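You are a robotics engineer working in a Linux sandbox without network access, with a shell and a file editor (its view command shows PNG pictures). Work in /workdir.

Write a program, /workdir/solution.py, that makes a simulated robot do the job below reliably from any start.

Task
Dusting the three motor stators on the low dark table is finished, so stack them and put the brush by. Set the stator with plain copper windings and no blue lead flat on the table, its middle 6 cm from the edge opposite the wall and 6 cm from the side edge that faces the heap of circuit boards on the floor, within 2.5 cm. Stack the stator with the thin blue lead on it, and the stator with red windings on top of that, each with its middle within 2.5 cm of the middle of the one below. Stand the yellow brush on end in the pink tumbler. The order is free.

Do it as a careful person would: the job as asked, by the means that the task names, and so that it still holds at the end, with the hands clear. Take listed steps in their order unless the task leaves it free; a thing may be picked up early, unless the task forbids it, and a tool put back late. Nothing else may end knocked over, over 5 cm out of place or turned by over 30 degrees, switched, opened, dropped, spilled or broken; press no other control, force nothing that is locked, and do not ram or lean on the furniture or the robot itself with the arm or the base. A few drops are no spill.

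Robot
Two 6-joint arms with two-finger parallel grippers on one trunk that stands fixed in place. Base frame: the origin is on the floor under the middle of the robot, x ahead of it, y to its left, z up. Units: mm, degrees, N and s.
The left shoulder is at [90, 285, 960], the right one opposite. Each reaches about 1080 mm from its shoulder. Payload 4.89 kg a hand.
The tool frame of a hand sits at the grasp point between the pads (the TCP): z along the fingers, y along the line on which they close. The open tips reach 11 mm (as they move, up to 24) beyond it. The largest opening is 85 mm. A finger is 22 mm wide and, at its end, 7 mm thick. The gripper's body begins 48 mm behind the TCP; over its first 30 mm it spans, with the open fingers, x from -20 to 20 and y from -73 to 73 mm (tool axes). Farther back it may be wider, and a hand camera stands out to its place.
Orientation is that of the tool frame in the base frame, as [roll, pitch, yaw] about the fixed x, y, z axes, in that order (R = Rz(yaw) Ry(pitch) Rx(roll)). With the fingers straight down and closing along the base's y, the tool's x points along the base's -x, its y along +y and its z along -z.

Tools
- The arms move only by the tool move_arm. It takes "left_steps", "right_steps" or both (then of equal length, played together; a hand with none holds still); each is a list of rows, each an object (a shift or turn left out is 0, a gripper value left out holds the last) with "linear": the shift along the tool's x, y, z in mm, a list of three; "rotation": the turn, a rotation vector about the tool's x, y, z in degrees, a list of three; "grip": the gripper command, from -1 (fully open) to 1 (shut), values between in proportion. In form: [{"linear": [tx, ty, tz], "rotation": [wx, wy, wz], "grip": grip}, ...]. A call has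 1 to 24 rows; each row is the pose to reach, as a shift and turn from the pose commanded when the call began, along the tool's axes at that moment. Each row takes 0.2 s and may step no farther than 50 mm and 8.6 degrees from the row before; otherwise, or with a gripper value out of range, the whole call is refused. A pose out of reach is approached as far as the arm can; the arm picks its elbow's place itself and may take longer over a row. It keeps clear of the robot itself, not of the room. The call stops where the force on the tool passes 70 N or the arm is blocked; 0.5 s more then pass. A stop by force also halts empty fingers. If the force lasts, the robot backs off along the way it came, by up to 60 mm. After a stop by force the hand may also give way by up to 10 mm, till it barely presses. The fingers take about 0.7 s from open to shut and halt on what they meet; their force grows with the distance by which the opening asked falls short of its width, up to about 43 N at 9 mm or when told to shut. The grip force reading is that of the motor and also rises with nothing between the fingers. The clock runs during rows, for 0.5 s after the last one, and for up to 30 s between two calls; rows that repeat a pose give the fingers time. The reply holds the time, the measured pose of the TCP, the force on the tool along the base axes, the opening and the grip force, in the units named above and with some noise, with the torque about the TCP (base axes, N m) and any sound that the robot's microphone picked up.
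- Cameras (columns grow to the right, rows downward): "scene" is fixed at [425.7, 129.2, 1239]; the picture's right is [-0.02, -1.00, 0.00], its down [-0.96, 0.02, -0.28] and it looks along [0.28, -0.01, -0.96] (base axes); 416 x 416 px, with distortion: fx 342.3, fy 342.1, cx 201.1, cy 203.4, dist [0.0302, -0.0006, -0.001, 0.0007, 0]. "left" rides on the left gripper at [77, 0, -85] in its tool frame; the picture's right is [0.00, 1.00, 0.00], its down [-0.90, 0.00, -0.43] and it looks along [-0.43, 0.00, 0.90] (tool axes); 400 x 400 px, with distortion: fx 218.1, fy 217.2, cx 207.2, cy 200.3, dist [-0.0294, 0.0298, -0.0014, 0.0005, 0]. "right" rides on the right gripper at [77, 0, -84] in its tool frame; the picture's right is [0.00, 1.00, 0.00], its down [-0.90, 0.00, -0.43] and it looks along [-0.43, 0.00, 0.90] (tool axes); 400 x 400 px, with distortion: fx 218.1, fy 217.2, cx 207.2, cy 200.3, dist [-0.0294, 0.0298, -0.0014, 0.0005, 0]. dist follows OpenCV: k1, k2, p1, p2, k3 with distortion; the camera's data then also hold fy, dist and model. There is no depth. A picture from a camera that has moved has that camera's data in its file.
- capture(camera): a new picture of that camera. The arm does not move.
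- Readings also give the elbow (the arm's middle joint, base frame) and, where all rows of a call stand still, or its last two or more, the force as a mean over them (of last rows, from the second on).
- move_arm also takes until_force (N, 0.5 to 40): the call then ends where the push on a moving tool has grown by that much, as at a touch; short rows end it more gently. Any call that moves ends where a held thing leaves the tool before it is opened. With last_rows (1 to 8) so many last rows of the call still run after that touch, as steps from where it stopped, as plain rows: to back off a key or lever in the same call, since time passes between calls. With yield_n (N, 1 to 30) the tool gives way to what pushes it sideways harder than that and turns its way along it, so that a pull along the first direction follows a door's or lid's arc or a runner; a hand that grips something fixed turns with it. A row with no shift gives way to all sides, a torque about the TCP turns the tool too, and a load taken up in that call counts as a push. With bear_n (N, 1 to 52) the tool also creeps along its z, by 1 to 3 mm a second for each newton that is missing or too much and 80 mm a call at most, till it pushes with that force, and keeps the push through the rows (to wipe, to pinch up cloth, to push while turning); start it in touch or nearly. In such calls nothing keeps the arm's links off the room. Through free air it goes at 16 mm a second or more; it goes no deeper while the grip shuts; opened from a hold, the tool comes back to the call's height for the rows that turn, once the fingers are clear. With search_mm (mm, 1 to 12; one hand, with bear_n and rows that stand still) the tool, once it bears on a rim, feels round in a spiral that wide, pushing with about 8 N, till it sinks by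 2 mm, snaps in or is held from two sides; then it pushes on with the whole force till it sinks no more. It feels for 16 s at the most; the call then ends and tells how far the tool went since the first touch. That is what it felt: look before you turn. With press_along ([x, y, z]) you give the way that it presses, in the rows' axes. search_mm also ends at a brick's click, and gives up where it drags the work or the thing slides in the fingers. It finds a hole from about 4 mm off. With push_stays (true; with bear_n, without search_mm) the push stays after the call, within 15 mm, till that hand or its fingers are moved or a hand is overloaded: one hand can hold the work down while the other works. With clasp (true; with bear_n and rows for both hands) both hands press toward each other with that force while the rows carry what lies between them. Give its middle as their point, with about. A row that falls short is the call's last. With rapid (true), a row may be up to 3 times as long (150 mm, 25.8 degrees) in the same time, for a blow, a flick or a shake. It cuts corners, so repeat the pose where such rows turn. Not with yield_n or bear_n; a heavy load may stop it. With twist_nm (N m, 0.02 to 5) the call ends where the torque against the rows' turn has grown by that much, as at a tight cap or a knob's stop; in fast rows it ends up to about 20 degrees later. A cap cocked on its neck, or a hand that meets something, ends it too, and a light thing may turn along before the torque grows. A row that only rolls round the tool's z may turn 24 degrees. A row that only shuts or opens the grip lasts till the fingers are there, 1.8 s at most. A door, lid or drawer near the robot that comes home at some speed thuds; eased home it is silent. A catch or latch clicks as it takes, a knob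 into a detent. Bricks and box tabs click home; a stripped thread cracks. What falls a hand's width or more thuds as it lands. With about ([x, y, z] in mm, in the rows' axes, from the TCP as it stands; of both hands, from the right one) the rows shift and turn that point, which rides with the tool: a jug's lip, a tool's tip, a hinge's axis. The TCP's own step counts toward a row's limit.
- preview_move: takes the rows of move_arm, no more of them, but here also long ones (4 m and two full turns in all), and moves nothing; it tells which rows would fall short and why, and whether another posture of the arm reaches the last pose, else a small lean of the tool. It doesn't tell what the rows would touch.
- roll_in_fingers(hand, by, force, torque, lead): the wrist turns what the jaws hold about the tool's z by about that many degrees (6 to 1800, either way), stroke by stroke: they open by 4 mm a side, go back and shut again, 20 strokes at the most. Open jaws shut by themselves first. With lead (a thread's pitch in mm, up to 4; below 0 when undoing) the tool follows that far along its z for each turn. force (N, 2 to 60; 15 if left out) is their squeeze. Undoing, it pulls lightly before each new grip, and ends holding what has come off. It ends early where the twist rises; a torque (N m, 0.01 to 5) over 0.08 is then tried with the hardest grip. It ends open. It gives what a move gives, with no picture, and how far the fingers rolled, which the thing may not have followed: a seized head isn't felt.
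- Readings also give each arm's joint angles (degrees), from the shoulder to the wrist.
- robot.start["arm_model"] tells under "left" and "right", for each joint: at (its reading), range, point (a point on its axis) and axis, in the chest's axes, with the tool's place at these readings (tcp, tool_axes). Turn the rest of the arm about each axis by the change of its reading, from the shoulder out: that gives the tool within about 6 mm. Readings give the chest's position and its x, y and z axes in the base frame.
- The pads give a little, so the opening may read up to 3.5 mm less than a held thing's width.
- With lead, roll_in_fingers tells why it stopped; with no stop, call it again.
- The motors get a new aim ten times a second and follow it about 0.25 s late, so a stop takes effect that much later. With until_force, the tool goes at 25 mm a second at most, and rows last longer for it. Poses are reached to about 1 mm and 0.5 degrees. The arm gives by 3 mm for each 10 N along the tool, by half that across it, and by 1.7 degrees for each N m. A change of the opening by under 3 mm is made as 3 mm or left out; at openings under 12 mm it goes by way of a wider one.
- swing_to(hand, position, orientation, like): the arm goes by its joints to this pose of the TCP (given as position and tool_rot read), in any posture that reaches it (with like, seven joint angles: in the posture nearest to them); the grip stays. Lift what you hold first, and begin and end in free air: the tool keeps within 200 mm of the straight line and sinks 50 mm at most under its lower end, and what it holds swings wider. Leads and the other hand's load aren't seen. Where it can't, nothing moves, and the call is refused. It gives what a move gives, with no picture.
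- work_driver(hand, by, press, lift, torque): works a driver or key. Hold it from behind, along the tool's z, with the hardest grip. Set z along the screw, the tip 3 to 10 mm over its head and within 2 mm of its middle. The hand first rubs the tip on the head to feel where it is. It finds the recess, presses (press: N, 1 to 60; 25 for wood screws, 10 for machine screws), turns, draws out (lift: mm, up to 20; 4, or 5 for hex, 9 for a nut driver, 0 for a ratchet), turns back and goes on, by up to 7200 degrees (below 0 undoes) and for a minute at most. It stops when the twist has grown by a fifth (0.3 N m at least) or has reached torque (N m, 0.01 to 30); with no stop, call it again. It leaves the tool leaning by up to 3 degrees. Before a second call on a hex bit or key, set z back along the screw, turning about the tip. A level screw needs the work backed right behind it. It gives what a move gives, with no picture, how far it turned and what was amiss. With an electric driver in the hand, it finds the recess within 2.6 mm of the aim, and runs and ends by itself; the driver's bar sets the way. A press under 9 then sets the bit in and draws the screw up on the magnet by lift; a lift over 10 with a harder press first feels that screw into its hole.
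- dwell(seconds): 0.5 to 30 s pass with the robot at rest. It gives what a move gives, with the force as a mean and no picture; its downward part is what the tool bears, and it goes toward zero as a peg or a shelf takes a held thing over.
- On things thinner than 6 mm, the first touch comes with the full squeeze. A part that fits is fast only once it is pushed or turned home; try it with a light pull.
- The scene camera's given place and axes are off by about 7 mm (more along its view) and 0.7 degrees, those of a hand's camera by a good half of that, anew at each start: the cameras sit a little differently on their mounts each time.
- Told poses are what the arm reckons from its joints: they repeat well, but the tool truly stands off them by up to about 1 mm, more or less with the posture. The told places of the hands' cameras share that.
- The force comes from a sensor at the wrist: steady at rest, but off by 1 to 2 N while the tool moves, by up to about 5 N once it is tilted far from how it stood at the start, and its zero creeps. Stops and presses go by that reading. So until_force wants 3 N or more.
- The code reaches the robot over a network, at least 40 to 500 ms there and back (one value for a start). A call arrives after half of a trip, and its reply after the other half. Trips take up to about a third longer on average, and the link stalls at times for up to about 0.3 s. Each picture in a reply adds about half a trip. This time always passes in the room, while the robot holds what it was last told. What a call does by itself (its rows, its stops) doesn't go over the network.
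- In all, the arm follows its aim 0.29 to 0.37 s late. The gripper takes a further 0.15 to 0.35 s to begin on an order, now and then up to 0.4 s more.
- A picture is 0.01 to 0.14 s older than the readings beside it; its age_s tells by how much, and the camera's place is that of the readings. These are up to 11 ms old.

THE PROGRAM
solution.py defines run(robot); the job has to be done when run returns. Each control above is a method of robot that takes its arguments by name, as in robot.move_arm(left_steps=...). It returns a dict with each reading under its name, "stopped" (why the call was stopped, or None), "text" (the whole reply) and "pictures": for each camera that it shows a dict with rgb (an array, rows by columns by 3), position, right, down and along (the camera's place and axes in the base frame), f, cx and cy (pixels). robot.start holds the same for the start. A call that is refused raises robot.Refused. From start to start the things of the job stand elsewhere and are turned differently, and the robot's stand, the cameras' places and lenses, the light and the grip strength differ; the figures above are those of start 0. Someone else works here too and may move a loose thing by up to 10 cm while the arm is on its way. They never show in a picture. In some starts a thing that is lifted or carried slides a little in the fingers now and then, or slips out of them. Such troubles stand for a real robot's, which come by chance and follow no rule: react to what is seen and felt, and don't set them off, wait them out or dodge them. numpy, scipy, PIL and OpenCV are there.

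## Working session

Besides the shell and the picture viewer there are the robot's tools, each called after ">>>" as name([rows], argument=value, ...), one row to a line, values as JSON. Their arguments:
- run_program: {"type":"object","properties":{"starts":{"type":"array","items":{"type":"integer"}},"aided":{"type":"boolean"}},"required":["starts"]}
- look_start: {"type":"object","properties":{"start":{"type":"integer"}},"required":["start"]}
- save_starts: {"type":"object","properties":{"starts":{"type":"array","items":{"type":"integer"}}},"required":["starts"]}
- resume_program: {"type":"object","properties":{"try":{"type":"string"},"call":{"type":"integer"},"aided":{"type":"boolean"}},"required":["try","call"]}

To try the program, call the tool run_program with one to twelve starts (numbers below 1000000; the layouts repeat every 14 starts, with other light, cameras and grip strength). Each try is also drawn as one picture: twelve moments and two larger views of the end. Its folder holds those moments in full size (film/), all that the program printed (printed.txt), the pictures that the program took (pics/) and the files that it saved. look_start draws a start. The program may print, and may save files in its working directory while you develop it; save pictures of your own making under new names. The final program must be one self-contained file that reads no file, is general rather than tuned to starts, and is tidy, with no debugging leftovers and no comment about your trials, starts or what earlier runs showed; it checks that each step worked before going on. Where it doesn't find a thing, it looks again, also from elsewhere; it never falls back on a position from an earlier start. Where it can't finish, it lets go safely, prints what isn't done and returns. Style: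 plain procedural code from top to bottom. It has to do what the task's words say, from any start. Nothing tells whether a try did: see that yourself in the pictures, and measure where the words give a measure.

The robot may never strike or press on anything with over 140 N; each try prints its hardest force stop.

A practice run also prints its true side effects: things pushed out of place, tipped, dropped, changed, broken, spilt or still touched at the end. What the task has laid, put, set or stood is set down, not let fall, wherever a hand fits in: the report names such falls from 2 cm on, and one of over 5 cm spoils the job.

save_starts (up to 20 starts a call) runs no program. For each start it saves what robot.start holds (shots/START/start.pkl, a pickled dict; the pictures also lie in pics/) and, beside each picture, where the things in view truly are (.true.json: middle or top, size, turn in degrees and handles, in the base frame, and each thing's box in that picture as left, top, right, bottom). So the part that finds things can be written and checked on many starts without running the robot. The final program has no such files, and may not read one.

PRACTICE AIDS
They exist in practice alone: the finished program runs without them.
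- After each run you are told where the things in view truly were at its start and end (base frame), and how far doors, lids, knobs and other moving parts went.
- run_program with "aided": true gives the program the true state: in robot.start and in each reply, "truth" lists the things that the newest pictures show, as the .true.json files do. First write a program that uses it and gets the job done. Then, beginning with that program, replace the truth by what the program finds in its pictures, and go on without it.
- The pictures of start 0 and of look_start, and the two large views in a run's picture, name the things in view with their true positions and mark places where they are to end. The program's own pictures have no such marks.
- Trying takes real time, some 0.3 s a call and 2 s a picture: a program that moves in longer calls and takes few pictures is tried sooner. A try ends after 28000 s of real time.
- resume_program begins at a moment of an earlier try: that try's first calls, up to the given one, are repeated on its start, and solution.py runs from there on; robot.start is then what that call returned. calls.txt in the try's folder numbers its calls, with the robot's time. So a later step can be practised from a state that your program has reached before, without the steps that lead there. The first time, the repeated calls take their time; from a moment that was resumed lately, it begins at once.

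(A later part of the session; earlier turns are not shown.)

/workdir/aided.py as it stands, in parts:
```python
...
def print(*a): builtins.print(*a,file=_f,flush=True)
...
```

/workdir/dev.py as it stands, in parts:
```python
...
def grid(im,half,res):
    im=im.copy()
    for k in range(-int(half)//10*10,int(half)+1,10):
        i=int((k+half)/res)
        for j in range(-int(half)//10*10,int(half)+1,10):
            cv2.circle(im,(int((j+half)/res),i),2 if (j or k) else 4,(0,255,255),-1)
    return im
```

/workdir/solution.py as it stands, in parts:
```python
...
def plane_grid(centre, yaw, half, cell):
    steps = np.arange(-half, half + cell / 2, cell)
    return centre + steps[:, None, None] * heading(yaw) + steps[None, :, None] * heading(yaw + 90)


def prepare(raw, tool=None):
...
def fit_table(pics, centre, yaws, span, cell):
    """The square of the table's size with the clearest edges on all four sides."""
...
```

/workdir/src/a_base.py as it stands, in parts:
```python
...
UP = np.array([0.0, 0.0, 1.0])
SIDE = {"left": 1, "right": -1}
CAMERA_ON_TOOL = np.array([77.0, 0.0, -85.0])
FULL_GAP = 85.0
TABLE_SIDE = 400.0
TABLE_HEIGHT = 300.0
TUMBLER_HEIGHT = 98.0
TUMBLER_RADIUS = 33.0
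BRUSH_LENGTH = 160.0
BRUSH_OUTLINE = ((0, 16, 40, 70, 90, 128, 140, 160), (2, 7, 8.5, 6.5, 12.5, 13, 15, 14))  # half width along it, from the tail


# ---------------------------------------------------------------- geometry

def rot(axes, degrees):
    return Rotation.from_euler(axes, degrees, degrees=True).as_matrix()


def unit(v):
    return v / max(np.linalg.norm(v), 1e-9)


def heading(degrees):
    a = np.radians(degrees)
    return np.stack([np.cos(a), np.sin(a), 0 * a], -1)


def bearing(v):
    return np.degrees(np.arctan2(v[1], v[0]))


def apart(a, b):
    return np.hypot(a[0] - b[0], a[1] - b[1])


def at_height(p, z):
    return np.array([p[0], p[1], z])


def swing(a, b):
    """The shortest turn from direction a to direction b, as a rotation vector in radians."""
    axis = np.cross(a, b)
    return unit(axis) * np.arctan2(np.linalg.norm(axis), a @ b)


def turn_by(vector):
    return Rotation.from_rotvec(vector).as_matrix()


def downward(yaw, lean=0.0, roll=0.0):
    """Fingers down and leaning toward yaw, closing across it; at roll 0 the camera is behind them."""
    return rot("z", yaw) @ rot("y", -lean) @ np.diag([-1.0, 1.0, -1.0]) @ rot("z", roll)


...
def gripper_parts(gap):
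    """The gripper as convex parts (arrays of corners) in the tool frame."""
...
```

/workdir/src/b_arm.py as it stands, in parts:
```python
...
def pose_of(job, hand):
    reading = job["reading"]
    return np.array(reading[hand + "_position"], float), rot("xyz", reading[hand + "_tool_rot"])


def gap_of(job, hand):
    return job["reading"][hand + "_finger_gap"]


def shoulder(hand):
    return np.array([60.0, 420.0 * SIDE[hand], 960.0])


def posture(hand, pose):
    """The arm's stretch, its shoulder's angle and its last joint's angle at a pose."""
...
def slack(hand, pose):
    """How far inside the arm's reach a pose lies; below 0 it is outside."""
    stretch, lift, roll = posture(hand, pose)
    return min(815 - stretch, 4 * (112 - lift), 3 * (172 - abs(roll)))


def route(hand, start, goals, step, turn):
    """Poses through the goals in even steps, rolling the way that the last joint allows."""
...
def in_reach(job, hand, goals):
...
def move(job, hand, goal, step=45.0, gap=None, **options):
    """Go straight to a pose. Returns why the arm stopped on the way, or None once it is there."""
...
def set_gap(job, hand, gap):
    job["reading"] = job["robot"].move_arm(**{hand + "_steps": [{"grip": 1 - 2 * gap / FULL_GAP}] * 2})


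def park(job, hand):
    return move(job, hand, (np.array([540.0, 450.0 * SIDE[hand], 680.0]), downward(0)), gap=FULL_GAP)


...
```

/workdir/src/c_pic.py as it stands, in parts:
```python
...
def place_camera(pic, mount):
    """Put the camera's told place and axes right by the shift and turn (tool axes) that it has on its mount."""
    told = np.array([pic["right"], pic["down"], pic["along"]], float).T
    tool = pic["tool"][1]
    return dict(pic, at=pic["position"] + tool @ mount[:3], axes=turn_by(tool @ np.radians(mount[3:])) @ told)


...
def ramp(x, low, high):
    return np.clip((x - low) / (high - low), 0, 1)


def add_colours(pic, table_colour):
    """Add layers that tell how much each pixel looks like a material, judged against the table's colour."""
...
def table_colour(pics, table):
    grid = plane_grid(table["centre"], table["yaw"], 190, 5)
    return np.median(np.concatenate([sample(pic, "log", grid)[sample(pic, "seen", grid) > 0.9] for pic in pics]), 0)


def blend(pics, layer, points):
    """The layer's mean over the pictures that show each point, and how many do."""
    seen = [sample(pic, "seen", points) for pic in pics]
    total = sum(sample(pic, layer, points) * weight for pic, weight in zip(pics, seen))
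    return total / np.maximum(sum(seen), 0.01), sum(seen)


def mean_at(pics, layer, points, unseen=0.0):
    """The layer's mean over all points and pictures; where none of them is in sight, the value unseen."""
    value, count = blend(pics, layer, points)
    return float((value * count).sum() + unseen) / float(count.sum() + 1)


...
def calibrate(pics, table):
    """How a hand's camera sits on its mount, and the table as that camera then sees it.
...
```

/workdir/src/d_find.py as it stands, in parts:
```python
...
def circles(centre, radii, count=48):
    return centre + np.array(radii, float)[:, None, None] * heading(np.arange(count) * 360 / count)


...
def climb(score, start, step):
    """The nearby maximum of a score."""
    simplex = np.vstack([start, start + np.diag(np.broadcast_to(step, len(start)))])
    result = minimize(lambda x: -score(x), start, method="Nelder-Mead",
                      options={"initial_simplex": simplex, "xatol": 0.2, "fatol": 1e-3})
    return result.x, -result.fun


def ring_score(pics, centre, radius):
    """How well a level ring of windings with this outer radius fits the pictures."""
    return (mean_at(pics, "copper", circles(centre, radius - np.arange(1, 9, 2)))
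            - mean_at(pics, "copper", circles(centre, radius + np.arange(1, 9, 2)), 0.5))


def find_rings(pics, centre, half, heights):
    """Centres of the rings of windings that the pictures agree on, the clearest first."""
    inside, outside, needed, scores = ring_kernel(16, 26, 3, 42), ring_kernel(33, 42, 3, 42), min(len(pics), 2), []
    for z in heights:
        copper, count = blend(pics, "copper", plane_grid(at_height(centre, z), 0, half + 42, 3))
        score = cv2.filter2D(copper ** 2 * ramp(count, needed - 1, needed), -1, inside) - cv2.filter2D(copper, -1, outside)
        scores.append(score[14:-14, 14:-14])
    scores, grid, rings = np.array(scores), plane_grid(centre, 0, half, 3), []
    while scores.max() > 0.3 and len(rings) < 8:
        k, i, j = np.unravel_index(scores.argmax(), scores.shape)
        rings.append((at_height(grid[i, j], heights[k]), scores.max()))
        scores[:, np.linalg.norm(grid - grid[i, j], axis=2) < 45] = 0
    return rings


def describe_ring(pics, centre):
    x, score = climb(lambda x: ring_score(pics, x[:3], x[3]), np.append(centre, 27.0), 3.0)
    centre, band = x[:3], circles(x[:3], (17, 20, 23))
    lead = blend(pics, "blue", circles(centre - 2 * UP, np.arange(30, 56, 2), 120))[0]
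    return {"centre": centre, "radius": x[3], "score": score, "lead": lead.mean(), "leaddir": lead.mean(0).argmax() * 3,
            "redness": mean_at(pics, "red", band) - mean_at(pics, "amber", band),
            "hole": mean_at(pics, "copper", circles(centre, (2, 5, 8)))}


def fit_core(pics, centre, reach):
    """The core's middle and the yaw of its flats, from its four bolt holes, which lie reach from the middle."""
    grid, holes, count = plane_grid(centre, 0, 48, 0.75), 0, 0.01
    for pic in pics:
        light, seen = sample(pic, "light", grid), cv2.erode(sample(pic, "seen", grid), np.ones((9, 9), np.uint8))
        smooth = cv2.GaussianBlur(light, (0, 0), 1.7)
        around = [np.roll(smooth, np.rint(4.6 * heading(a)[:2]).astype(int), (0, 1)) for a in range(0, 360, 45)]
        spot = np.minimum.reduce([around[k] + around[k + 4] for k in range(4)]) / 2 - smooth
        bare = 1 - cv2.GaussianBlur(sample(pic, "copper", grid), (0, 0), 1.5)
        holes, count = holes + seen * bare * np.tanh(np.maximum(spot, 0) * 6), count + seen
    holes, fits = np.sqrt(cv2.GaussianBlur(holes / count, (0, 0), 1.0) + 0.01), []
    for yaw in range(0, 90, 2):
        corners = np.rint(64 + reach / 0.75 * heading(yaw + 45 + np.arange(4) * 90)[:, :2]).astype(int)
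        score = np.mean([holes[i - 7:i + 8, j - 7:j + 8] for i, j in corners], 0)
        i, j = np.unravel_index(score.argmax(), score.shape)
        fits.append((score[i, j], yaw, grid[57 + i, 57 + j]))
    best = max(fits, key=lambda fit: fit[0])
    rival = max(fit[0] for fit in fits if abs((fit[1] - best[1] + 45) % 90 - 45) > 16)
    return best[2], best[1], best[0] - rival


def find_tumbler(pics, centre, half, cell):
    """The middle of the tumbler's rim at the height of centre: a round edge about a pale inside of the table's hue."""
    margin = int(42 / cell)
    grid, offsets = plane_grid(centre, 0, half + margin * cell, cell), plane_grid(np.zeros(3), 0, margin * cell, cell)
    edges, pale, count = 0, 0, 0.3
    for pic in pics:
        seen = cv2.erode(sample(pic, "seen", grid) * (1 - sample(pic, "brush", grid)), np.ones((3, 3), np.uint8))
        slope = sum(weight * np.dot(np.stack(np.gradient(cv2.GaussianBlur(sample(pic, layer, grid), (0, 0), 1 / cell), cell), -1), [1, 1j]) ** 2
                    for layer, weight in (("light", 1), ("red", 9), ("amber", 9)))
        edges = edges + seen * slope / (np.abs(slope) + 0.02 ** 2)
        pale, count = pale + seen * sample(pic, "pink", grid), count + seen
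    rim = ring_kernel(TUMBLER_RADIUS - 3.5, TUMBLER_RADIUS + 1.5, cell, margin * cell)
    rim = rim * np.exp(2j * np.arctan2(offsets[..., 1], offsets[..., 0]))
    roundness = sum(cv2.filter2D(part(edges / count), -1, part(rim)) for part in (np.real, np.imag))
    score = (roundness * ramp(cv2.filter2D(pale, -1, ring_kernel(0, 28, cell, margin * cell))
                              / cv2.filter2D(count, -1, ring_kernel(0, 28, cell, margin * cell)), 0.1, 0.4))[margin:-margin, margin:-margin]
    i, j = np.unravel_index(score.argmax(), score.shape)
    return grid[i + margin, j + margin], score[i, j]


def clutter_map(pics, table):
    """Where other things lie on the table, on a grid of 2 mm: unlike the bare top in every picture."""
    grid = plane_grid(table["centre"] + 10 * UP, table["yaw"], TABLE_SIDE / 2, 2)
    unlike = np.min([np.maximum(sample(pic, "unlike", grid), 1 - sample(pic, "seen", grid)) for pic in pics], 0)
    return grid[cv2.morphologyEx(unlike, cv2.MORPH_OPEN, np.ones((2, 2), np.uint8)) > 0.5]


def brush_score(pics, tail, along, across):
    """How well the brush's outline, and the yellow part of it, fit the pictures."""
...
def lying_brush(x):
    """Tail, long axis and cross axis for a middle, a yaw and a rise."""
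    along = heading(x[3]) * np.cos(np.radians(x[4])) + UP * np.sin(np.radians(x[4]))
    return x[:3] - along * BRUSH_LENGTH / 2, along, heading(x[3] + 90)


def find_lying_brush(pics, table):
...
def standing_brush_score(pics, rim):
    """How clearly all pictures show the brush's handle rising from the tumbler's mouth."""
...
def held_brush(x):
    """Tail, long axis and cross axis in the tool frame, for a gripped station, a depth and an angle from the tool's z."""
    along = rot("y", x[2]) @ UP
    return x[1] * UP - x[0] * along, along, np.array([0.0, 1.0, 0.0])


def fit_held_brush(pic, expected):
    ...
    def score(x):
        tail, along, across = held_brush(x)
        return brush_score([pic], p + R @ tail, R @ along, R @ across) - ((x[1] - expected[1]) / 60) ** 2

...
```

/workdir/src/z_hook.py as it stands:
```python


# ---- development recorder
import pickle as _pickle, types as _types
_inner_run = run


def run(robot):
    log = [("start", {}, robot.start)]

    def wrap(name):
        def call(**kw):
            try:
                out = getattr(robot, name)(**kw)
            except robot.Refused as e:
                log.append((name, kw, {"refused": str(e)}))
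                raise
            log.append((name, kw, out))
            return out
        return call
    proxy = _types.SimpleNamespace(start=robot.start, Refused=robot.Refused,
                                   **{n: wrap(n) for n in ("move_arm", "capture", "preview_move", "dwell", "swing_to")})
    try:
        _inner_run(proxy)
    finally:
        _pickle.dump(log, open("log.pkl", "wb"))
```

```bash
cd /workdir && python3 - <<'E'
s=open('src/a_base.py').read()
s=s.replace('''  # half width along it, from the tail
''','''  # half width along it, from the tail
BRUSH_GRIP = 32.0  # from the tail

# From the bottom of the stack up. Heights are over the stator's underside: of its top, of the middle of its
# upper ring of windings, of the core's upper face and of the seat that it offers the next stator.
STATORS = {
    "copper": {"width": 62, "top": 52, "ring": 44, "core": 37, "seat": 48, "radius": 30.4, "bolts": 36.5, "redness": 0.05},
    "blue": {"width": 56, "top": 48, "ring": 37, "core": 34, "seat": 45, "radius": 27.0, "bolts": 33.0, "redness": 0.03},
    "red": {"width": 56, "top": 38, "ring": 34, "core": 28, "seat": 36, "radius": 28.0, "bolts": 33.0, "redness": 0.21},
}
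STATOR_GRIP = 32.0  # over the underside
STATOR_CORNER = 41.0  # from its axis
''').replace("TABLE_HEIGHT = 300.0\n","TABLE_HEIGHT = 300.0\nFROM_EDGES = 60.0\nTRAVEL_HEIGHT = TABLE_HEIGHT + 220\n")
open('src/a_base.py','w').write(s)

s=open('src/d_find.py').read()
s=s.replace("rings.append((at_height(grid[i, j], heights[k]), scores.max()))","rings.append(at_height(grid[i, j], heights[k]))")
a=s.index('def describe_ring'); b=s.index('def fit_core')
s=s[:a]+'''def find_stators(pics, table):
    """The stators whose upper windings are in sight, told apart by their size, their hue and the blue lead."""
    rings = []
    for guess in find_rings(pics, table["centre"], TABLE_SIDE / 2, TABLE_HEIGHT + np.arange(26, 150, 6)):
        x, score = climb(lambda x: ring_score(pics, x[:3], x[3]), np.append(guess, 28.0), 3.0)
        if score > 0.4 and 23 < x[3] < 35 and all(apart(x, ring["centre"]) > 40 for ring in rings):
            band, round_about = circles(x[:3], (17, 20, 23)), circles(x[:3] + 3 * UP, np.arange(30, 56, 3), 90)
            blue = blend(pics, "blue", round_about)[0]
            rings.append({"centre": x[:3], "radius": x[3], "score": score, "lead": round_about[blue > 0.25], "blueness": blue.mean(),
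                          "redness": mean_at(pics, "red", band) - mean_at(pics, "amber", band)})
    rings = sorted(rings, key=lambda ring: -ring["score"])[:3]

    def mismatch(ring, kind):
        return (((ring["radius"] - STATORS[kind]["radius"]) / 1.5) ** 2 + ((ring["redness"] - STATORS[kind]["redness"]) / 0.04) ** 2
                - 3 * ramp(ring["blueness"], 0.0005, 0.003) * (kind == "blue"))

    kinds = min(itertools.permutations(STATORS, len(rings)), key=lambda kinds: sum(map(mismatch, rings, kinds)))
    return {kind: dict(ring, kind=kind, foot=max(ring["centre"][2] - STATORS[kind]["ring"], TABLE_HEIGHT))
            for ring, kind in zip(rings, kinds)}


def follow_ring(pics, kind, expected, half):
    """The ring of a stator near where it is expected, at the expected height; None if none is there."""
    guesses = find_rings(pics, expected, half, [expected[2]])
    if guesses:
        x, score = climb(lambda x: ring_score(pics, at_height(x, expected[2]), STATORS[kind]["radius"]), guesses[0][:2], 3.0)
        if score > 0.4:
            return at_height(x, expected[2])
    return None


def held_ring(pic, kind, expected):
    """Where the held stator's ring sits in the tool frame, and how well it fits there."""
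    p, R = pic["tool"]

    def score(x):
        return ring_score([pic], p + R @ (x[0], 0, x[1]), STATORS[kind]["radius"])

    guesses = [expected[::2] + (across, down) for across in range(-12, 13, 6) for down in range(-6, 31, 6)]
    x, fit = climb(score, max(guesses, key=score), 3.0)
    return np.array([x[0], 0, x[1]]), fit


'''+s[b:]
s=s.replace('''"""The core's middle and the yaw of its flats, from its four bolt holes, which lie reach from the middle."""''','''"""The yaw of the core's flats and how sure it is, from the four bolt holes that lie reach from its middle."""''')
s=s.replace('''    holes, fits = np.sqrt(cv2.GaussianBlur(holes / count, (0, 0), 1.0) + 0.01), []
    for yaw in range(0, 90, 2):''','''    holes, fits = np.sqrt(cv2.GaussianBlur(holes / count, (0, 0), 1.0) + 0.01), {}
    for yaw in range(0, 90, 2):''')
a=s.index('        score = np.mean([holes'); b=s.index('def find_tumbler')
s=s[:a]+'''        fits[yaw] = np.mean([holes[i - 7:i + 8, j - 7:j + 8] for i, j in corners], 0).max()
    best = max(fits, key=fits.get)
    return best, fits[best] - max(fit for yaw, fit in fits.items() if abs((yaw - best + 45) % 90 - 45) > 16)


'''+s[b:]
s=s.replace("((x[1] - expected[1]) / 60) ** 2","((x[1] - expected[1]) / 35) ** 2")
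s+='''
def heap_side(pics, table):
    """1 if the green circuit boards lie on the floor to the table's left, -1 if to its right, 0 if none are seen."""
    green = [blend(pics, "green", plane_grid(at_height(table["centre"] + side * 550 * heading(table["yaw"] + 90), 20),
                                             table["yaw"], 330, 10))[0].mean() for side in (1, -1)]
    return int(np.sign(green[0] - green[1])) if abs(green[0] - green[1]) > 0.005 else 0

'''
open('src/d_find.py','w').write(s)

s=open('src/b_arm.py').read()
a=s.index('def park')
s=s[:a]+'''def travel(job, hand, goal, gap=None):
    """Take an empty hand to a pose by way of the free air over everything on the table."""
    p, R = pose_of(job, hand)
    ways = [(at_height(p, TRAVEL_HEIGHT), R)] if p[2] < TRAVEL_HEIGHT - 10 else []
    ways += [(at_height(goal[0], TRAVEL_HEIGHT), goal[1])] if goal[0][2] < TRAVEL_HEIGHT - 10 else []
    for way in ways + [goal]:
        stopped = move(job, hand, way, gap=gap if pose_of(job, hand)[0][2] > TRAVEL_HEIGHT - 15 else None)
        if stopped:
            return stopped
    return None


def park(job, hand):
    home = np.array([540.0, 450.0 * SIDE[hand], 680.0])
    if np.linalg.norm(pose_of(job, hand)[0] - home) > 20:
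        travel(job, hand, (home, downward(0)), FULL_GAP)


def take_turn(job, hand):
    """Clear the table of the other arm."""
    park(job, "left" if hand == "right" else "right")


def lower(job, hand, expected, lowest, force):
    """Lower the hand gently till it, or what it holds, meets something. Returns why it stopped, or None at the lowest."""
    for _ in range(3):
        p, R = pose_of(job, hand)
        stopped = move(job, hand, (at_height(p, lowest), R), step=1.7, until_force=force)
        z = pose_of(job, hand)[0][2]
        if not touched(stopped) or z < expected + 6 or z > p[2] - 4:
            break
    return stopped


def touched(stopped):
    return bool(stopped) and "left the tool" not in stopped and "reach" not in stopped


def viewpoint(hand, eye, target, yaw):
    """A pose that shows the target clear of the fingers, from the eye or as near it as the arm gets."""
    for pull in range(0, 600, 10):
        place = eye + pull * unit(at_height(shoulder(hand), eye[2]) - eye)
        R = turn_by(swing(-UP, unit(target - place))) @ downward(yaw, -12)
        pose = place - R @ CAMERA_ON_TOOL, R
        if slack(hand, pose) > 20:
            break
    return pose

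'''
open('src/b_arm.py','w').write(s)
E
cat > src/e_look.py <<'E'

# ---------------------------------------------------------------- looking round

def capture(job, camera):
    pic = prepare(job, camera, job["robot"].capture(camera=camera)["pictures"][camera])
    return add_colours(pic, job["colour"][camera]) if camera in job["colour"] else pic


def facing(hand, target):
    """The tool's yaw at which the arm's last joint is in the middle of its range."""
    return bearing(target - shoulder(hand)) + 10 * SIDE[hand]


def survey(job, hand, centre, skew=0.0):
    """Pictures of the table from all round and, for the camera's sake, two from side by side."""
    take_turn(job, hand)
    ahead = facing(hand, centre)
    views = [(ahead + skew + turn, -115 * heading(ahead + skew + turn) + 410 * UP) for turn in (-125, -45, 45, 125)]
    views[2:2] = [(ahead, side * 130 * heading(ahead + 90) - 60 * heading(ahead) + 320 * UP) for side in (1, -1)]
    if posture(hand, pose_of(job, hand))[2] < 0:
        views.reverse()
    pics = []
    for yaw, eye in views:
        travel(job, hand, viewpoint(hand, centre + eye, at_height(centre + 0.45 * eye, centre[2]), yaw), FULL_GAP)
        pics.append(capture(job, hand))
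    return pics


def find_table(job):
    """Find the table, set up both hand cameras on it and work out where the stack goes. Returns the last pictures."""
    pics = [prepare(job, camera, raw) for camera, raw in job["robot"].start["pictures"].items()]
    for _ in range(2):
        table = fit_table(pics, np.array([700.0, 0.0, TABLE_HEIGHT]), range(-20, 21, 4), 400, 5)
        if table["score"] > 0.75:
            break
        pics = survey(job, "right", table["centre"] + 100 * UP) + survey(job, "left", table["centre"] + 100 * UP)
    sides = 0
    for hand in ("right", "left"):
        for skew in (0, 20, -20):
            pics = survey(job, hand, table["centre"], skew)
            job["mount"][hand], fit = calibrate(pics, table)
            if fit["score"] > 0.85:
                break
        else:
            return None
        table, job["colour"][hand] = fit, table_colour(pics, fit)
        pics = [add_colours(place_camera(pic, job["mount"][hand]), job["colour"][hand]) for pic in pics]
        sides += heap_side(pics, table)
    if not sides:
        return None
    inset = TABLE_SIDE / 2 - FROM_EDGES
    job["table"] = table
    job["goal"] = table["centre"] + inset * (np.sign(sides) * heading(table["yaw"] + 90) - heading(table["yaw"]))
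    return pics


def read_scene(job, pics):
    """What the pictures of a survey show."""
    table = job["table"]
    rim, rim_score = find_tumbler(pics, table["centre"] + TUMBLER_HEIGHT * UP, TABLE_SIDE / 2, 2)
    stands = rim_score > 0.35 and standing_brush_score(pics, rim) > 0.6
    brush, brush_fit = find_lying_brush(pics, table)
    scene = {"pics": pics, "stators": find_stators(pics, table), "clutter": clutter_map(pics, table),
             "rim": rim if rim_score > 0.35 else None, "brush": brush if brush_fit > 0.6 else None}
    scene["brush stands"] = stands and scene["brush"] is None
    note("scene", rim, rim_score, standing_brush_score(pics, rim), brush, brush_fit, [(k, s["centre"], s["radius"], s["score"], s["redness"], s["blueness"] * 100) for k, s in scene["stators"].items()])
    return scene


def inspect_stator(job, scene, stator):
    """Look at a stator from close by for its exact place and the yaw of its flats. None if it is not there."""
    size, centre, pics = STATORS[stator["kind"]], stator["centre"], []
    hand = "left" if slack("left", (centre + 160 * UP, downward(facing("left", centre)))) > -20 else "right"
    take_turn(job, hand)
    for turn in (60, -60, 0):
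        yaw = facing(hand, centre) + turn
        travel(job, hand, viewpoint(hand, centre - 50 * heading(yaw) + 220 * UP, centre, yaw))
        pics.append(capture(job, hand))
        if len(pics) > 1:
            centre, score = climb(lambda x: ring_score(pics, x, size["radius"]), stator["centre"], 3.0)
            if score < 0.45:
                return None
            foot = centre[2] - size["ring"]
            foot = foot if foot > TABLE_HEIGHT + 9 else TABLE_HEIGHT
            yaw, margin = fit_core(pics, at_height(centre, foot + size["core"]), size["bolts"])
            note("inspect", stator["kind"], centre, score, foot, yaw, margin)
            if margin > 0.1:
                break
    lead = circles(centre + 6 * UP, np.arange(30, 58, 2), 120)
    return dict(stator, centre=at_height(centre, foot + size["ring"]), foot=foot, yaw=yaw,
                lead=lead[blend(pics, "blue", lead)[0] > 0.3] if stator["kind"] == "blue" else lead[0, :0])

E
cat > src/f_plan.py <<'E'

# ---------------------------------------------------------------- planning

def hand_points(gap):
    """Points all over the gripper, its camera and the wrist, in the tool frame."""
    boxes = [np.array(list(itertools.product(*spans)), float) for spans in
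             (((35, 97), (-22, 22), (-115, -70)), ((-45, 45), (-45, 45), (-160, -80)), ((-60, 60), (-60, 60), (-300, -160)))]
    return np.array([a + (b - a) * share for part in gripper_parts(gap) + boxes
                     for a, b in itertools.combinations(part, 2) for share in np.linspace(0, 1, 5)])


def obstacles(scene, but=()):
    """The tall things as upright cylinders (x, y, radius, top), without the stators at the places given."""
    things = [(*stator["centre"][:2], STATOR_CORNER, stator["foot"] + STATORS[kind]["top"])
              for kind, stator in scene["stators"].items() if all(apart(stator["centre"], place) > 30 for place in but)]
    if scene["rim"] is not None:
        things.append((*scene["rim"][:2], TUMBLER_RADIUS, scene["rim"][2]))
    if scene["brush stands"]:
        things.append((*scene["rim"][:2], TUMBLER_RADIUS + 12, TABLE_HEIGHT + BRUSH_LENGTH))
    return things


def clearance(job, pose, points, things):
    """The least room between points on the tool and the tall things or the wall behind the table."""
    points = pose[0] + points @ pose[1].T
    room = TABLE_SIDE / 2 + 15 - ((points - job["table"]["centre"]) @ heading(job["table"]["yaw"])).max()
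    for x, y, radius, top in things:
        room = min(room, np.maximum(np.hypot(points[:, 0] - x, points[:, 1] - y) - radius, points[:, 2] - top).min())
    return room


def from_edges(job, points):
    """How far inside the table's outline points lie."""
    local = (points - job["table"]["centre"]) @ rot("z", job["table"]["yaw"])
    return TABLE_SIDE / 2 - np.abs(local[..., :2]).max(-1)


def strain(job, hand, pose, points, things):
    """A pose's cost: 0 with room and reach to spare, over 100 where it touches something or is out of reach."""
    return 200 * ramp(clearance(job, pose, points, things), 14, -14) + 200 * ramp(slack(hand, pose), 20, -20) ** 2 * 2


def under_fingers(scene, pose, inner, gap):
    """How much clutter lies where the fingers come down, from inner outward on both sides."""
    local = (scene["clutter"] - pose[0]) @ rot("z", bearing(pose[1][:, 1]))
    return np.sum((np.abs(local[:, 1]) < 14) & (np.abs(local[:, 0]) > inner) & (np.abs(local[:, 0]) < gap / 2 + 14))


def turned_about(pose, origin, target, degrees):
    """The pose after the point origin has been carried to target and turned about the vertical."""
    return target + rot("z", degrees) @ (pose[0] - origin), rot("z", degrees) @ pose[1]


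def stator_grasps(job, scene, stator):
    """Ways to take a stator by two flats of its core, with their costs."""
    size, foot, grasps = STATORS[stator["kind"]], at_height(stator["centre"], stator["foot"]), []
    things = obstacles(scene, [foot])
    lead = [(x, y, -4, z) for x, y, z in stator["lead"][::3]]
    for spare in (22, 14):
        gap = size["width"] + spare
        points = hand_points(gap)
        for quarter, lean, offset in itertools.product(range(4), (0, -12, -24), (0, -9, 9)):
            yaw = stator["yaw"] + 90 * quarter
            pose = foot + STATOR_GRIP * UP + offset * heading(yaw), downward(yaw, lean)
            cost = (0.5 * abs(lean) + 2 * abs(offset) + 2 * (22 - spare) + 60 * ramp(clearance(job, pose, points, lead), 8, 3)
                    + 1.5 * under_fingers(scene, pose, size["width"] / 2 + 6, gap) * (stator["foot"] < TABLE_HEIGHT + 20))
            grasps += [{"hand": hand, "pose": pose, "gap": gap, "points": points,
                        "cost": cost + strain(job, hand, pose, points, things) + 5 * (hand == "right")} for hand in SIDE]
    return sorted(grasps, key=lambda grasp: grasp["cost"])


def plan_transfer(job, scene, stator, target):
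    """The best grasp, and the poses on the way, for setting a stator's underside down at the target."""
    foot, plans = at_height(stator["centre"], stator["foot"]), []
    things, raised = obstacles(scene, [foot, target]), target[2] > TABLE_HEIGHT + 20
    for grasp in stator_grasps(job, scene, stator)[:40]:
        for turn in range(-180, 180, 15):
            down = turned_about(grasp["pose"], foot, target, turn)
            aside = 86 * heading(bearing(down[1][:, 1]) - 90) * raised
            cost = grasp["cost"] + 0.08 * abs(turn) + strain(job, grasp["hand"], down, grasp["points"], things)
            if raised:
                crowd = min([apart(target + aside, thing) - thing[2] for thing in things] + [100])
                cost += (60 * ramp(from_edges(job, target + aside), 120, 0) + 20 * ramp(crowd, 60, 30)
                         + 400 * ramp(slack(grasp["hand"], (down[0] + aside, down[1])), 20, -20) ** 2)
            plans.append(dict(grasp, cost=cost, down=down, aside=aside))
    for plan in sorted(plans, key=lambda plan: plan["cost"])[:30]:
        (p, R), (q, Q) = plan["pose"], plan["down"]
        load = np.vstack([plan["points"], (circles(foot, [STATOR_CORNER], 16)[0] - p) @ R])
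        for height in max(foot[2] + 18, TABLE_HEIGHT + 45) + np.arange(0, 150, 10):
            plan["lifted"] = p + (height - foot[2]) * UP, R
            plan["beside"] = q + plan["aside"] + (height - target[2]) * UP, Q
            if all(clearance(job, pose, load, things) > 6 for pose in route(plan["hand"], plan["lifted"], [plan["beside"]], 15, 15)):
                break
        if plan["cost"] < 250 and in_reach(job, plan["hand"], [(p + 150 * UP, R), (p, R), plan["lifted"], plan["beside"], (q - 6 * UP, Q)]):
            note("plan", plan["hand"], plan["cost"], p, Rotation.from_matrix(R).as_euler("xyz", degrees=True), plan["gap"], plan["beside"][0], height, bearing(Q[:, 1]) - 90)
            return plan
    return None


def free_spot(job, scene, stator):
    """A bare place near a stator where it is out of the way."""
    spots = plane_grid(job["table"]["centre"], job["table"]["yaw"], TABLE_SIDE / 2 - 50, 10).reshape(-1, 3)
    clutter = scene["clutter"][(np.linalg.norm((scene["clutter"] - stator["centre"])[:, :2], axis=1) > 48)
                               & (from_edges(job, scene["clutter"]) > 15)]
    things = obstacles(scene, [stator["centre"]] * (stator["foot"] == TABLE_HEIGHT)) + [(*job["goal"][:2], STATOR_CORNER + 10, 0)]

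    def cost(spot):
        crowd = min(apart(spot, thing) - thing[2] for thing in things)
        return (3 * np.sum(np.linalg.norm((clutter - spot)[:, :2], axis=1) < 50) + 4 * max(75 - crowd, 0) + 20 * max(55 - crowd, 0)
                + max(70 - from_edges(job, spot), 0) + 0.1 * apart(spot, stator["centre"]))

    return min(spots, key=cost)


def upright_pose(held, tip, azimuth, tilt):
    """The pose that holds the brush with its bristles' end at tip and its tail tilted toward the azimuth."""
    tail, along, _ = held_brush(held)
    R = downward(azimuth, held[2] - tilt)
    return tip - R @ (tail + BRUSH_LENGTH * along), R


def plan_insertion(job, scene, hand, held, rim):
    """The cost, azimuth and tilt of the best way to stand the held brush in the tumbler."""
    points, things, ways = hand_points(40), obstacles(dict(scene, rim=None)), []
    for turn, tilt in itertools.product(range(-60, 61, 15), (8, 14, 2)):
        azimuth = facing(hand, rim) + turn
        poses = [upright_pose(held, at_height(rim, z) - tilt * heading(azimuth), azimuth, tilt) for z in (TABLE_HEIGHT, rim[2] + 20)]
        cost = max(strain(job, hand, pose, points, things) for pose in poses)
        ways.append((cost + 0.2 * abs(turn) + abs(tilt - 8) - 0.1 * min(slack(hand, poses[0]), 60), azimuth, tilt))
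    return min(ways)


def plan_brush(job, scene):
    """The best grasp on the brush's handle, and the poses that bring it upright over the table."""
    x, rim, centre, plans = scene["brush"].copy(), scene["rim"], job["table"]["centre"], []
    if x[2] < TABLE_HEIGHT + 13 and abs(x[4]) < 5:
        x[2], x[4] = TABLE_HEIGHT + 5, 0
    tail, along, _ = lying_brush(x)
    handle, things, points, shut = tail + BRUSH_GRIP * along, obstacles(scene), hand_points(42), hand_points(16)
    for lean in range(20, 50, 5):
        R = downward(x[3], lean + x[4], 180)
        for depth in range(7, 34):
            pose = handle - depth * R[:, 2], R
            corners = pose[0] + shut @ R.T
            if not np.any((corners[:, 2] < TABLE_HEIGHT + 1) & (from_edges(job, corners) > -6)):
                break
        held = np.array([BRUSH_GRIP, depth, 90.0 - lean])
        for hand in SIDE:
            cost, azimuth, tilt = plan_insertion(job, scene, hand, held, rim)
            cost += strain(job, hand, pose, points, things) + 0.7 * abs(lean - 38) + 3 * depth + 5 * (hand == "right")
            plans.append({"hand": hand, "pose": pose, "held": held, "cost": cost, "azimuth": azimuth, "tilt": tilt, "brush": x})
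    top, middle = max(thing[3] for thing in things), (handle + rim + 2 * centre) / 4
    for plan in sorted(plans, key=lambda plan: plan["cost"]):
        p, R = plan["pose"]
        low = max([thing[3] + 35 for thing in obstacles(dict(scene, rim=None))] + [TABLE_HEIGHT + 60, p[2] + 25])
        plan["ways"] = [(at_height(p, low), R), (at_height((p + middle) / 2, max(top + 25, low)), R),
                        upright_pose(plan["held"], at_height(middle, top + 25), plan["azimuth"], plan["tilt"])]
        inside = [upright_pose(plan["held"], at_height(rim, z), plan["azimuth"], plan["tilt"]) for z in (top + 25, TABLE_HEIGHT)]
        if plan["cost"] < 300 and in_reach(job, plan["hand"], [(p + 100 * UP, R), (p, R)] + plan["ways"] + inside):
            note("brush plan", plan["hand"], plan["cost"], plan["held"], plan["azimuth"], plan["tilt"])
            return plan
    return None

E
cat > src/g_do.py <<'E'

# ---------------------------------------------------------------- handling the stators

def holds(job, hand, width):
    return width - 6 < gap_of(job, hand) < width + 6


def let_go(job, hand, gap):
    """Open the fingers and lift them clear."""
    set_gap(job, hand, gap)
    p, R = pose_of(job, hand)
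    move(job, hand, (at_height(p, max(min(p[2] + 70, TRAVEL_HEIGHT), p[2])), R), step=20)


def grasp_stator(job, stator, plan):
    """Close the fingers on a stator that is still where it was seen. Returns its ring's place in the tool frame, or None."""
    hand, (p, R), kind, size = plan["hand"], plan["pose"], stator["kind"], STATORS[stator["kind"]]
    take_turn(job, hand)
    if travel(job, hand, (p + (size["top"] + 5) * UP, R), plan["gap"]):
        return None
    seen = follow_ring([capture(job, hand)], kind, stator["centre"], 18)
    note("hover", None if seen is None else seen - stator["centre"])
    if seen is None or apart(seen, stator["centre"]) > 6:
        return None
    if not move(job, hand, (p, R), step=5, until_force=6):
        seen = follow_ring([capture(job, hand)], kind, stator["centre"], 18)
        note("around", None if seen is None else seen - stator["centre"])
        if seen is not None and apart(seen, stator["centre"]) < 10:
            set_gap(job, hand, size["width"] - 14)
            if holds(job, hand, size["width"]):
                return held_ring(capture(job, hand), kind, R.T @ (stator["centre"] - p))[0]
    let_go(job, hand, plan["gap"])
    return None


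def slide_in_fingers(pic, kind, gripped):
    """How far the held stator has slid since it was gripped, in the base frame."""
    ring, fit = held_ring(pic, kind, gripped)
    note("slide", gripped, ring - gripped, fit)
    return pic["tool"][1] @ (ring - gripped) * (fit > 0.3 and np.linalg.norm(ring - gripped) > 3)


def carry_stator(job, stator, plan, target, below, gripped):
    """Bring the held stator over the target, or back if the one below has gone. Returns the pose that sets it down, or None."""
    hand, kind, width = plan["hand"], stator["kind"], STATORS[stator["kind"]]["width"]
    if move(job, hand, plan["lifted"], step=20) or not holds(job, hand, width):
        return None
    sag = min(slide_in_fingers(capture(job, hand), kind, gripped)[2], 0) * UP
    p, R = plan["down"]
    ways = [(plan["lifted"][0] - sag, plan["lifted"][1])] * bool(sag.any()) + [(plan["beside"][0] - sag, R)]
    if below and plan["beside"][0][2] < p[2] + 22:
        ways.append((at_height(plan["beside"][0], p[2] + 22) - sag, R))
    if any(move(job, hand, way, step=30) or not holds(job, hand, width) for way in ways):
        return None
    pic = capture(job, hand)
    slide = slide_in_fingers(pic, kind, gripped)
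    if below:
        expected = target + (STATORS[below]["ring"] - STATORS[below]["seat"]) * UP
        seen = follow_ring([pic], below, expected, 24)
        note("below", None if seen is None else seen - expected)
        if seen is None:
            back = [plan["beside"], plan["lifted"]]
            return None if any(move(job, hand, (q - slide, Q), step=30) for q, Q in back) else (plan["pose"][0] - slide, plan["pose"][1])
        p = p + seen - expected
    here = pose_of(job, hand)[0]
    height = max(here[2], p[2] - slide[2] + 18)
    ways = [(at_height(here, height), R)] * bool(height > here[2] + 3) + [(at_height(p - slide, height), R)]
    if any(move(job, hand, way, step=30) or not holds(job, hand, width) for way in ways):
        return None
    return p - slide, R


def transfer(job, scene, kind, target, below=None):
    """Move a stator so that its underside rests at the target. What came of it is for the next survey to tell."""
    stator = inspect_stator(job, scene, scene["stators"][kind])
    plan = stator and plan_transfer(job, scene, stator, target)
    gripped = plan and grasp_stator(job, stator, plan)
    if gripped is None:
        return
    hand = plan["hand"]
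    down = carry_stator(job, stator, plan, target, below, gripped)
    if down and pose_of(job, hand)[0][2] > down[0][2] + 24:
        move(job, hand, (down[0] + 18 * UP, down[1]), step=5, until_force=5)
    if holds(job, hand, STATORS[kind]["width"]):
        lower(job, hand, down[0][2] if down else 0, TABLE_HEIGHT + STATOR_GRIP - 8, 5)
    note("down", down and down[0], pose_of(job, hand)[0], job["reading"]["stopped"])
    let_go(job, hand, plan["gap"])


# ---------------------------------------------------------------- handling the brush

def grasp_brush(job, plan):
    """Close the fingers on the handle of a brush that is still where it was seen."""
    hand, (p, R), x = plan["hand"], plan["pose"], plan["brush"]
    take_turn(job, hand)
    if travel(job, hand, (p + 45 * UP, R), 42):
        return False
    pic = capture(job, hand)
    shift, score = climb(lambda d: brush_score([pic], *lying_brush(x + (d[0], d[1], 0, d[2], 0))), np.zeros(3), 3.0)
    note("brush hover", shift, score)
    if score < 0.55 or np.abs(shift).max() > 8:
        return False
    stopped = move(job, hand, (p, R), step=4, until_force=4)
    if not stopped or pose_of(job, hand)[0][2] < p[2] + 4:
        set_gap(job, hand, 0)
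        if holds(job, hand, 16):
            return True
    let_go(job, hand, 42)
    return False


def seek_tumbler(job, hand, held, rim, azimuth, tilt):
    """Look for the tumbler again, from two sides, with the brush in the hand."""
    pics = []
    for side in (1, -1):
        tip = rim + 45 * UP - 110 * heading(azimuth) + side * 70 * heading(azimuth + 90)
        if move(job, hand, upright_pose(held, tip, azimuth, tilt), step=30) and not holds(job, hand, 16):
            return None
        pics.append(capture(job, hand))
    rim, score = find_tumbler(pics, rim, 130, 2)
    return rim if score > 0.3 else None


def insert_brush(job, scene, hand, held):
    """Bring the upright brush down to the tumbler's floor. False if it got no farther than the rim."""
    rim = scene["rim"]
    for _ in range(5):
        if rim is None or not holds(job, hand, 16):
            return False
        _, azimuth, tilt = plan_insertion(job, scene, hand, held, rim)
        if move(job, hand, upright_pose(held, rim + 25 * UP - 20 * heading(azimuth), azimuth, tilt), step=30):
            continue
        pic = capture(job, hand)
        now, fit = fit_held_brush(pic, held)
        seen, score = find_tumbler([pic], rim, 20, 1)
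        note("over cup", now, fit, seen - rim, score, azimuth, tilt)
        moved, held = fit > 0.5 and abs(now[2] - held[2]) > 6, now if fit > 0.5 else held
        if score < 0.2 or apart(seen, rim) > 8:
            rim = seek_tumbler(job, hand, held, rim, azimuth, tilt)
        elif not moved:
            p, R = upright_pose(held, at_height(rim, TABLE_HEIGHT + 4) - 0.8 * tilt * heading(azimuth), azimuth, tilt)
            above = p + (TUMBLER_HEIGHT + 12) * UP, R
            lowest = rim[2] + 2 - (hand_points(16)[:700] @ R[2]).min()
            if not move(job, hand, above, step=20):
                move(job, hand, (at_height(p, max(p[2] + 14, lowest)), R), step=5, until_force=3)
                lower(job, hand, p[2], max(p[2] - 12, lowest), 3)
                note("in", p, pose_of(job, hand)[0], lowest, job["reading"]["stopped"])
                if pose_of(job, hand)[0][2] < p[2] + 45:
                    return True
                move(job, hand, above, step=20)
    return False


def stand_brush(job, scene):
    """Stand the brush in the tumbler, or lay it back. What came of it is for the next survey to tell."""
    plan = plan_brush(job, scene)
    if not plan or not grasp_brush(job, plan):
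        return
    hand, passed = plan["hand"], []
    for way in plan["ways"]:
        if move(job, hand, way, step=30) or not holds(job, hand, 16):
            break
        passed.append(way)
    else:
        held, fit = fit_held_brush(capture(job, hand), plan["held"])
        note("upright", held, fit)
        if insert_brush(job, scene, hand, held if fit > 0.5 else plan["held"]):
            set_gap(job, hand, 40)
            p, R = pose_of(job, hand)
            move(job, hand, (p - 80 * R[:, 2], R), step=20)
            return
    if holds(job, hand, 16) and not any(move(job, hand, way, step=30) for way in passed[::-1]):
        lower(job, hand, plan["pose"][0][2], plan["pose"][0][2], 3)
    let_go(job, hand, 42)


# ---------------------------------------------------------------- the job

def stack_so_far(job, scene):
    """The stators that stand as they should, from the bottom up. Those under the top one are known by its height."""
    kinds, foot = list(STATORS), TABLE_HEIGHT
    for level, kind in enumerate(kinds):
        stator = scene["stators"].get(kind)
        if (stator and abs(stator["foot"] - foot) < 12 and apart(stator["centre"], job["goal"]) < 12 + 3 * level
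                and not any(lower_kind in scene["stators"] for lower_kind in kinds[:level])):
            return kinds[:level + 1]
        foot += STATORS[kind]["seat"]
    return []


def stack_next(job, scene, stack):
    """Make the next move toward the stack. False if the stator that it takes is not in sight."""
    stators, kinds = scene["stators"], list(STATORS)
    if stack:
        kind, below = kinds[len(stack)], stack[-1]
        if kind in stators:
            transfer(job, scene, kind, at_height(stators[below]["centre"], TABLE_HEIGHT + sum(STATORS[k]["seat"] for k in stack)), below)
            return True
    in_the_way = [kind for kind, stator in stators.items() if kind not in stack and (
        stator["foot"] > TABLE_HEIGHT + 28 or kind != "copper" and not stack and apart(stator["centre"], job["goal"]) < 95)]
    if in_the_way:
        transfer(job, scene, in_the_way[0], free_spot(job, scene, stators[in_the_way[0]]))
    elif not stack and "copper" in stators:
        transfer(job, scene, "copper", job["goal"])
    else:
        return False
    return True


def do_job(job):
    """Look, make the next move, look again. Keeps the list of what isn't done up to date."""
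    pics, misses, brush_tries = find_table(job), 0, 0
    if pics is None:
        job["undone"].append("the table, or the heap of circuit boards beside it, was not found")
        return
    for moves_left in range(20, -1, -1):
        scene = read_scene(job, pics)
        stack = stack_so_far(job, scene)
        job["undone"] = [f"the {kind} stator is not in its place in the stack" for kind in STATORS if kind not in stack]
        job["undone"] += [] if scene["brush stands"] else ["the brush does not stand in the tumbler"]
        if not job["undone"] or not moves_left or misses > 3:
            return
        brush_due = not scene["brush stands"] and brush_tries < 6
        if brush_due and scene["brush"] is not None and scene["rim"] is not None:
            stand_brush(job, scene)
            misses, brush_tries = 0, brush_tries + 1
        elif brush_due and misses < 1 and not stack:
            misses += 1
        else:
            misses = 0 if len(stack) < len(STATORS) and stack_next(job, scene, stack) else misses + 1
        pics = survey(job, ("left", "right")[misses % 2], job["table"]["centre"], (0, 0, 20, -20, 10)[misses])


def run(robot):
    job = {"robot": robot, "reading": robot.start, "mount": {}, "colour": {},
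           "undone": ["the stators are not stacked", "the brush does not stand in the tumbler"]}
    do_job(job)
    for hand in SIDE:
        park(job, hand)
    for line in job["undone"]:
        print("Not done:", line)
E
cat >> src/z_hook.py <<'E'
        open("notes.txt", "w").write("\n".join(_NOTES) + "\n")


_NOTES = []


def _fmt(x):
    if isinstance(x, (float, np.floating)): return "%.2f" % x if abs(x) < 10 else "%.1f" % x
    if isinstance(x, np.ndarray): return "[" + " ".join("%.1f" % v for v in x.ravel()) + "]"
    if isinstance(x, (list, tuple)): return "(" + " ".join(map(_fmt, x)) + ")"
    return str(x)[:60]


def note(*a):
    _NOTES.append(" ".join(map(_fmt, a)))
E
cat > build.sh <<'E'
cat /workdir/src/[a-x]_*.py /workdir/src/z_hook.py > /workdir/solution.py
E
sh build.sh; python3 -m pyflakes solution.py 2>&1 | head; python3 -c "import solution"; wc -l solution.py
```

```text
python3.13: No module named pyflakes
1135 solution.py
```

>>> run_program(starts=[2], aided=true)

```text
start 2: the program ran to its end; ended at 428 s after 228 calls; force stops 0; side effects: none; picture: runs/010_start2/film.png
truly, at the start (base frame, mm): copper stator middle [645.0, -7.0, 326.0], turned -56.0 degrees; low table middle [732.0, 140.0, 150.0], turned -90.0 degrees; stator with a blue lead middle [737.0, 1.0, 324.0], turned -98.0 degrees; red stator middle [725.0, 221.0, 319.0], turned -128.0 degrees; yellow brush middle [544.0, 133.0, 305.0], turned 12.0 degrees; pink tumbler middle [870.0, -20.0, 349.0], turned -90.0 degrees; brown screwdriver middle [716.0, 161.0, 313.0], turned -32.0 degrees; plastic lever middle [668.0, 288.0, 303.0], turned 7.0 degrees; small dark blue capacitor middle [648.0, 177.0, 305.0], turned -20.0 degrees; pale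 blue box capacitor middle [633.0, 181.0, 302.0], turned -38.0 degrees; white capacitor middle [608.0, 182.0, 303.0], turned -82.0 degrees; small dark blue capacitor middle [625.0, 173.0, 303.0], turned -15.0 degrees; small red screwdriver middle [724.0, 308.0, 306.0], turned 8.0 degrees; yellow screwdriver middle [788.0, 228.0, 309.0], turned -45.0 degrees; ceramic resistor middle [657.0, 168.0, 302.0], turned 2.0 degrees; beige plastic scrap middle [678.0, 156.0, 304.0], turned -70.0 degrees
truly, at the end (base frame, mm): copper stator middle [591.0, 3.0, 326.0], turned -56.0 degrees; low table middle [732.0, 140.0, 150.0], turned -90.0 degrees; stator with a blue lead middle [580.0, -11.0, 373.0], turned -128.0 degrees; red stator middle [590.0, 0.0, 413.0], turned -128.0 degrees; yellow brush middle [876.0, -19.0, 384.0], turned -37.0 degrees; pink tumbler middle [870.0, -20.0, 349.0], turned -90.0 degrees; plastic lever middle [668.0, 288.0, 303.0], turned 7.0 degrees; small red screwdriver middle [724.0, 308.0, 306.0], turned 8.0 degrees
```

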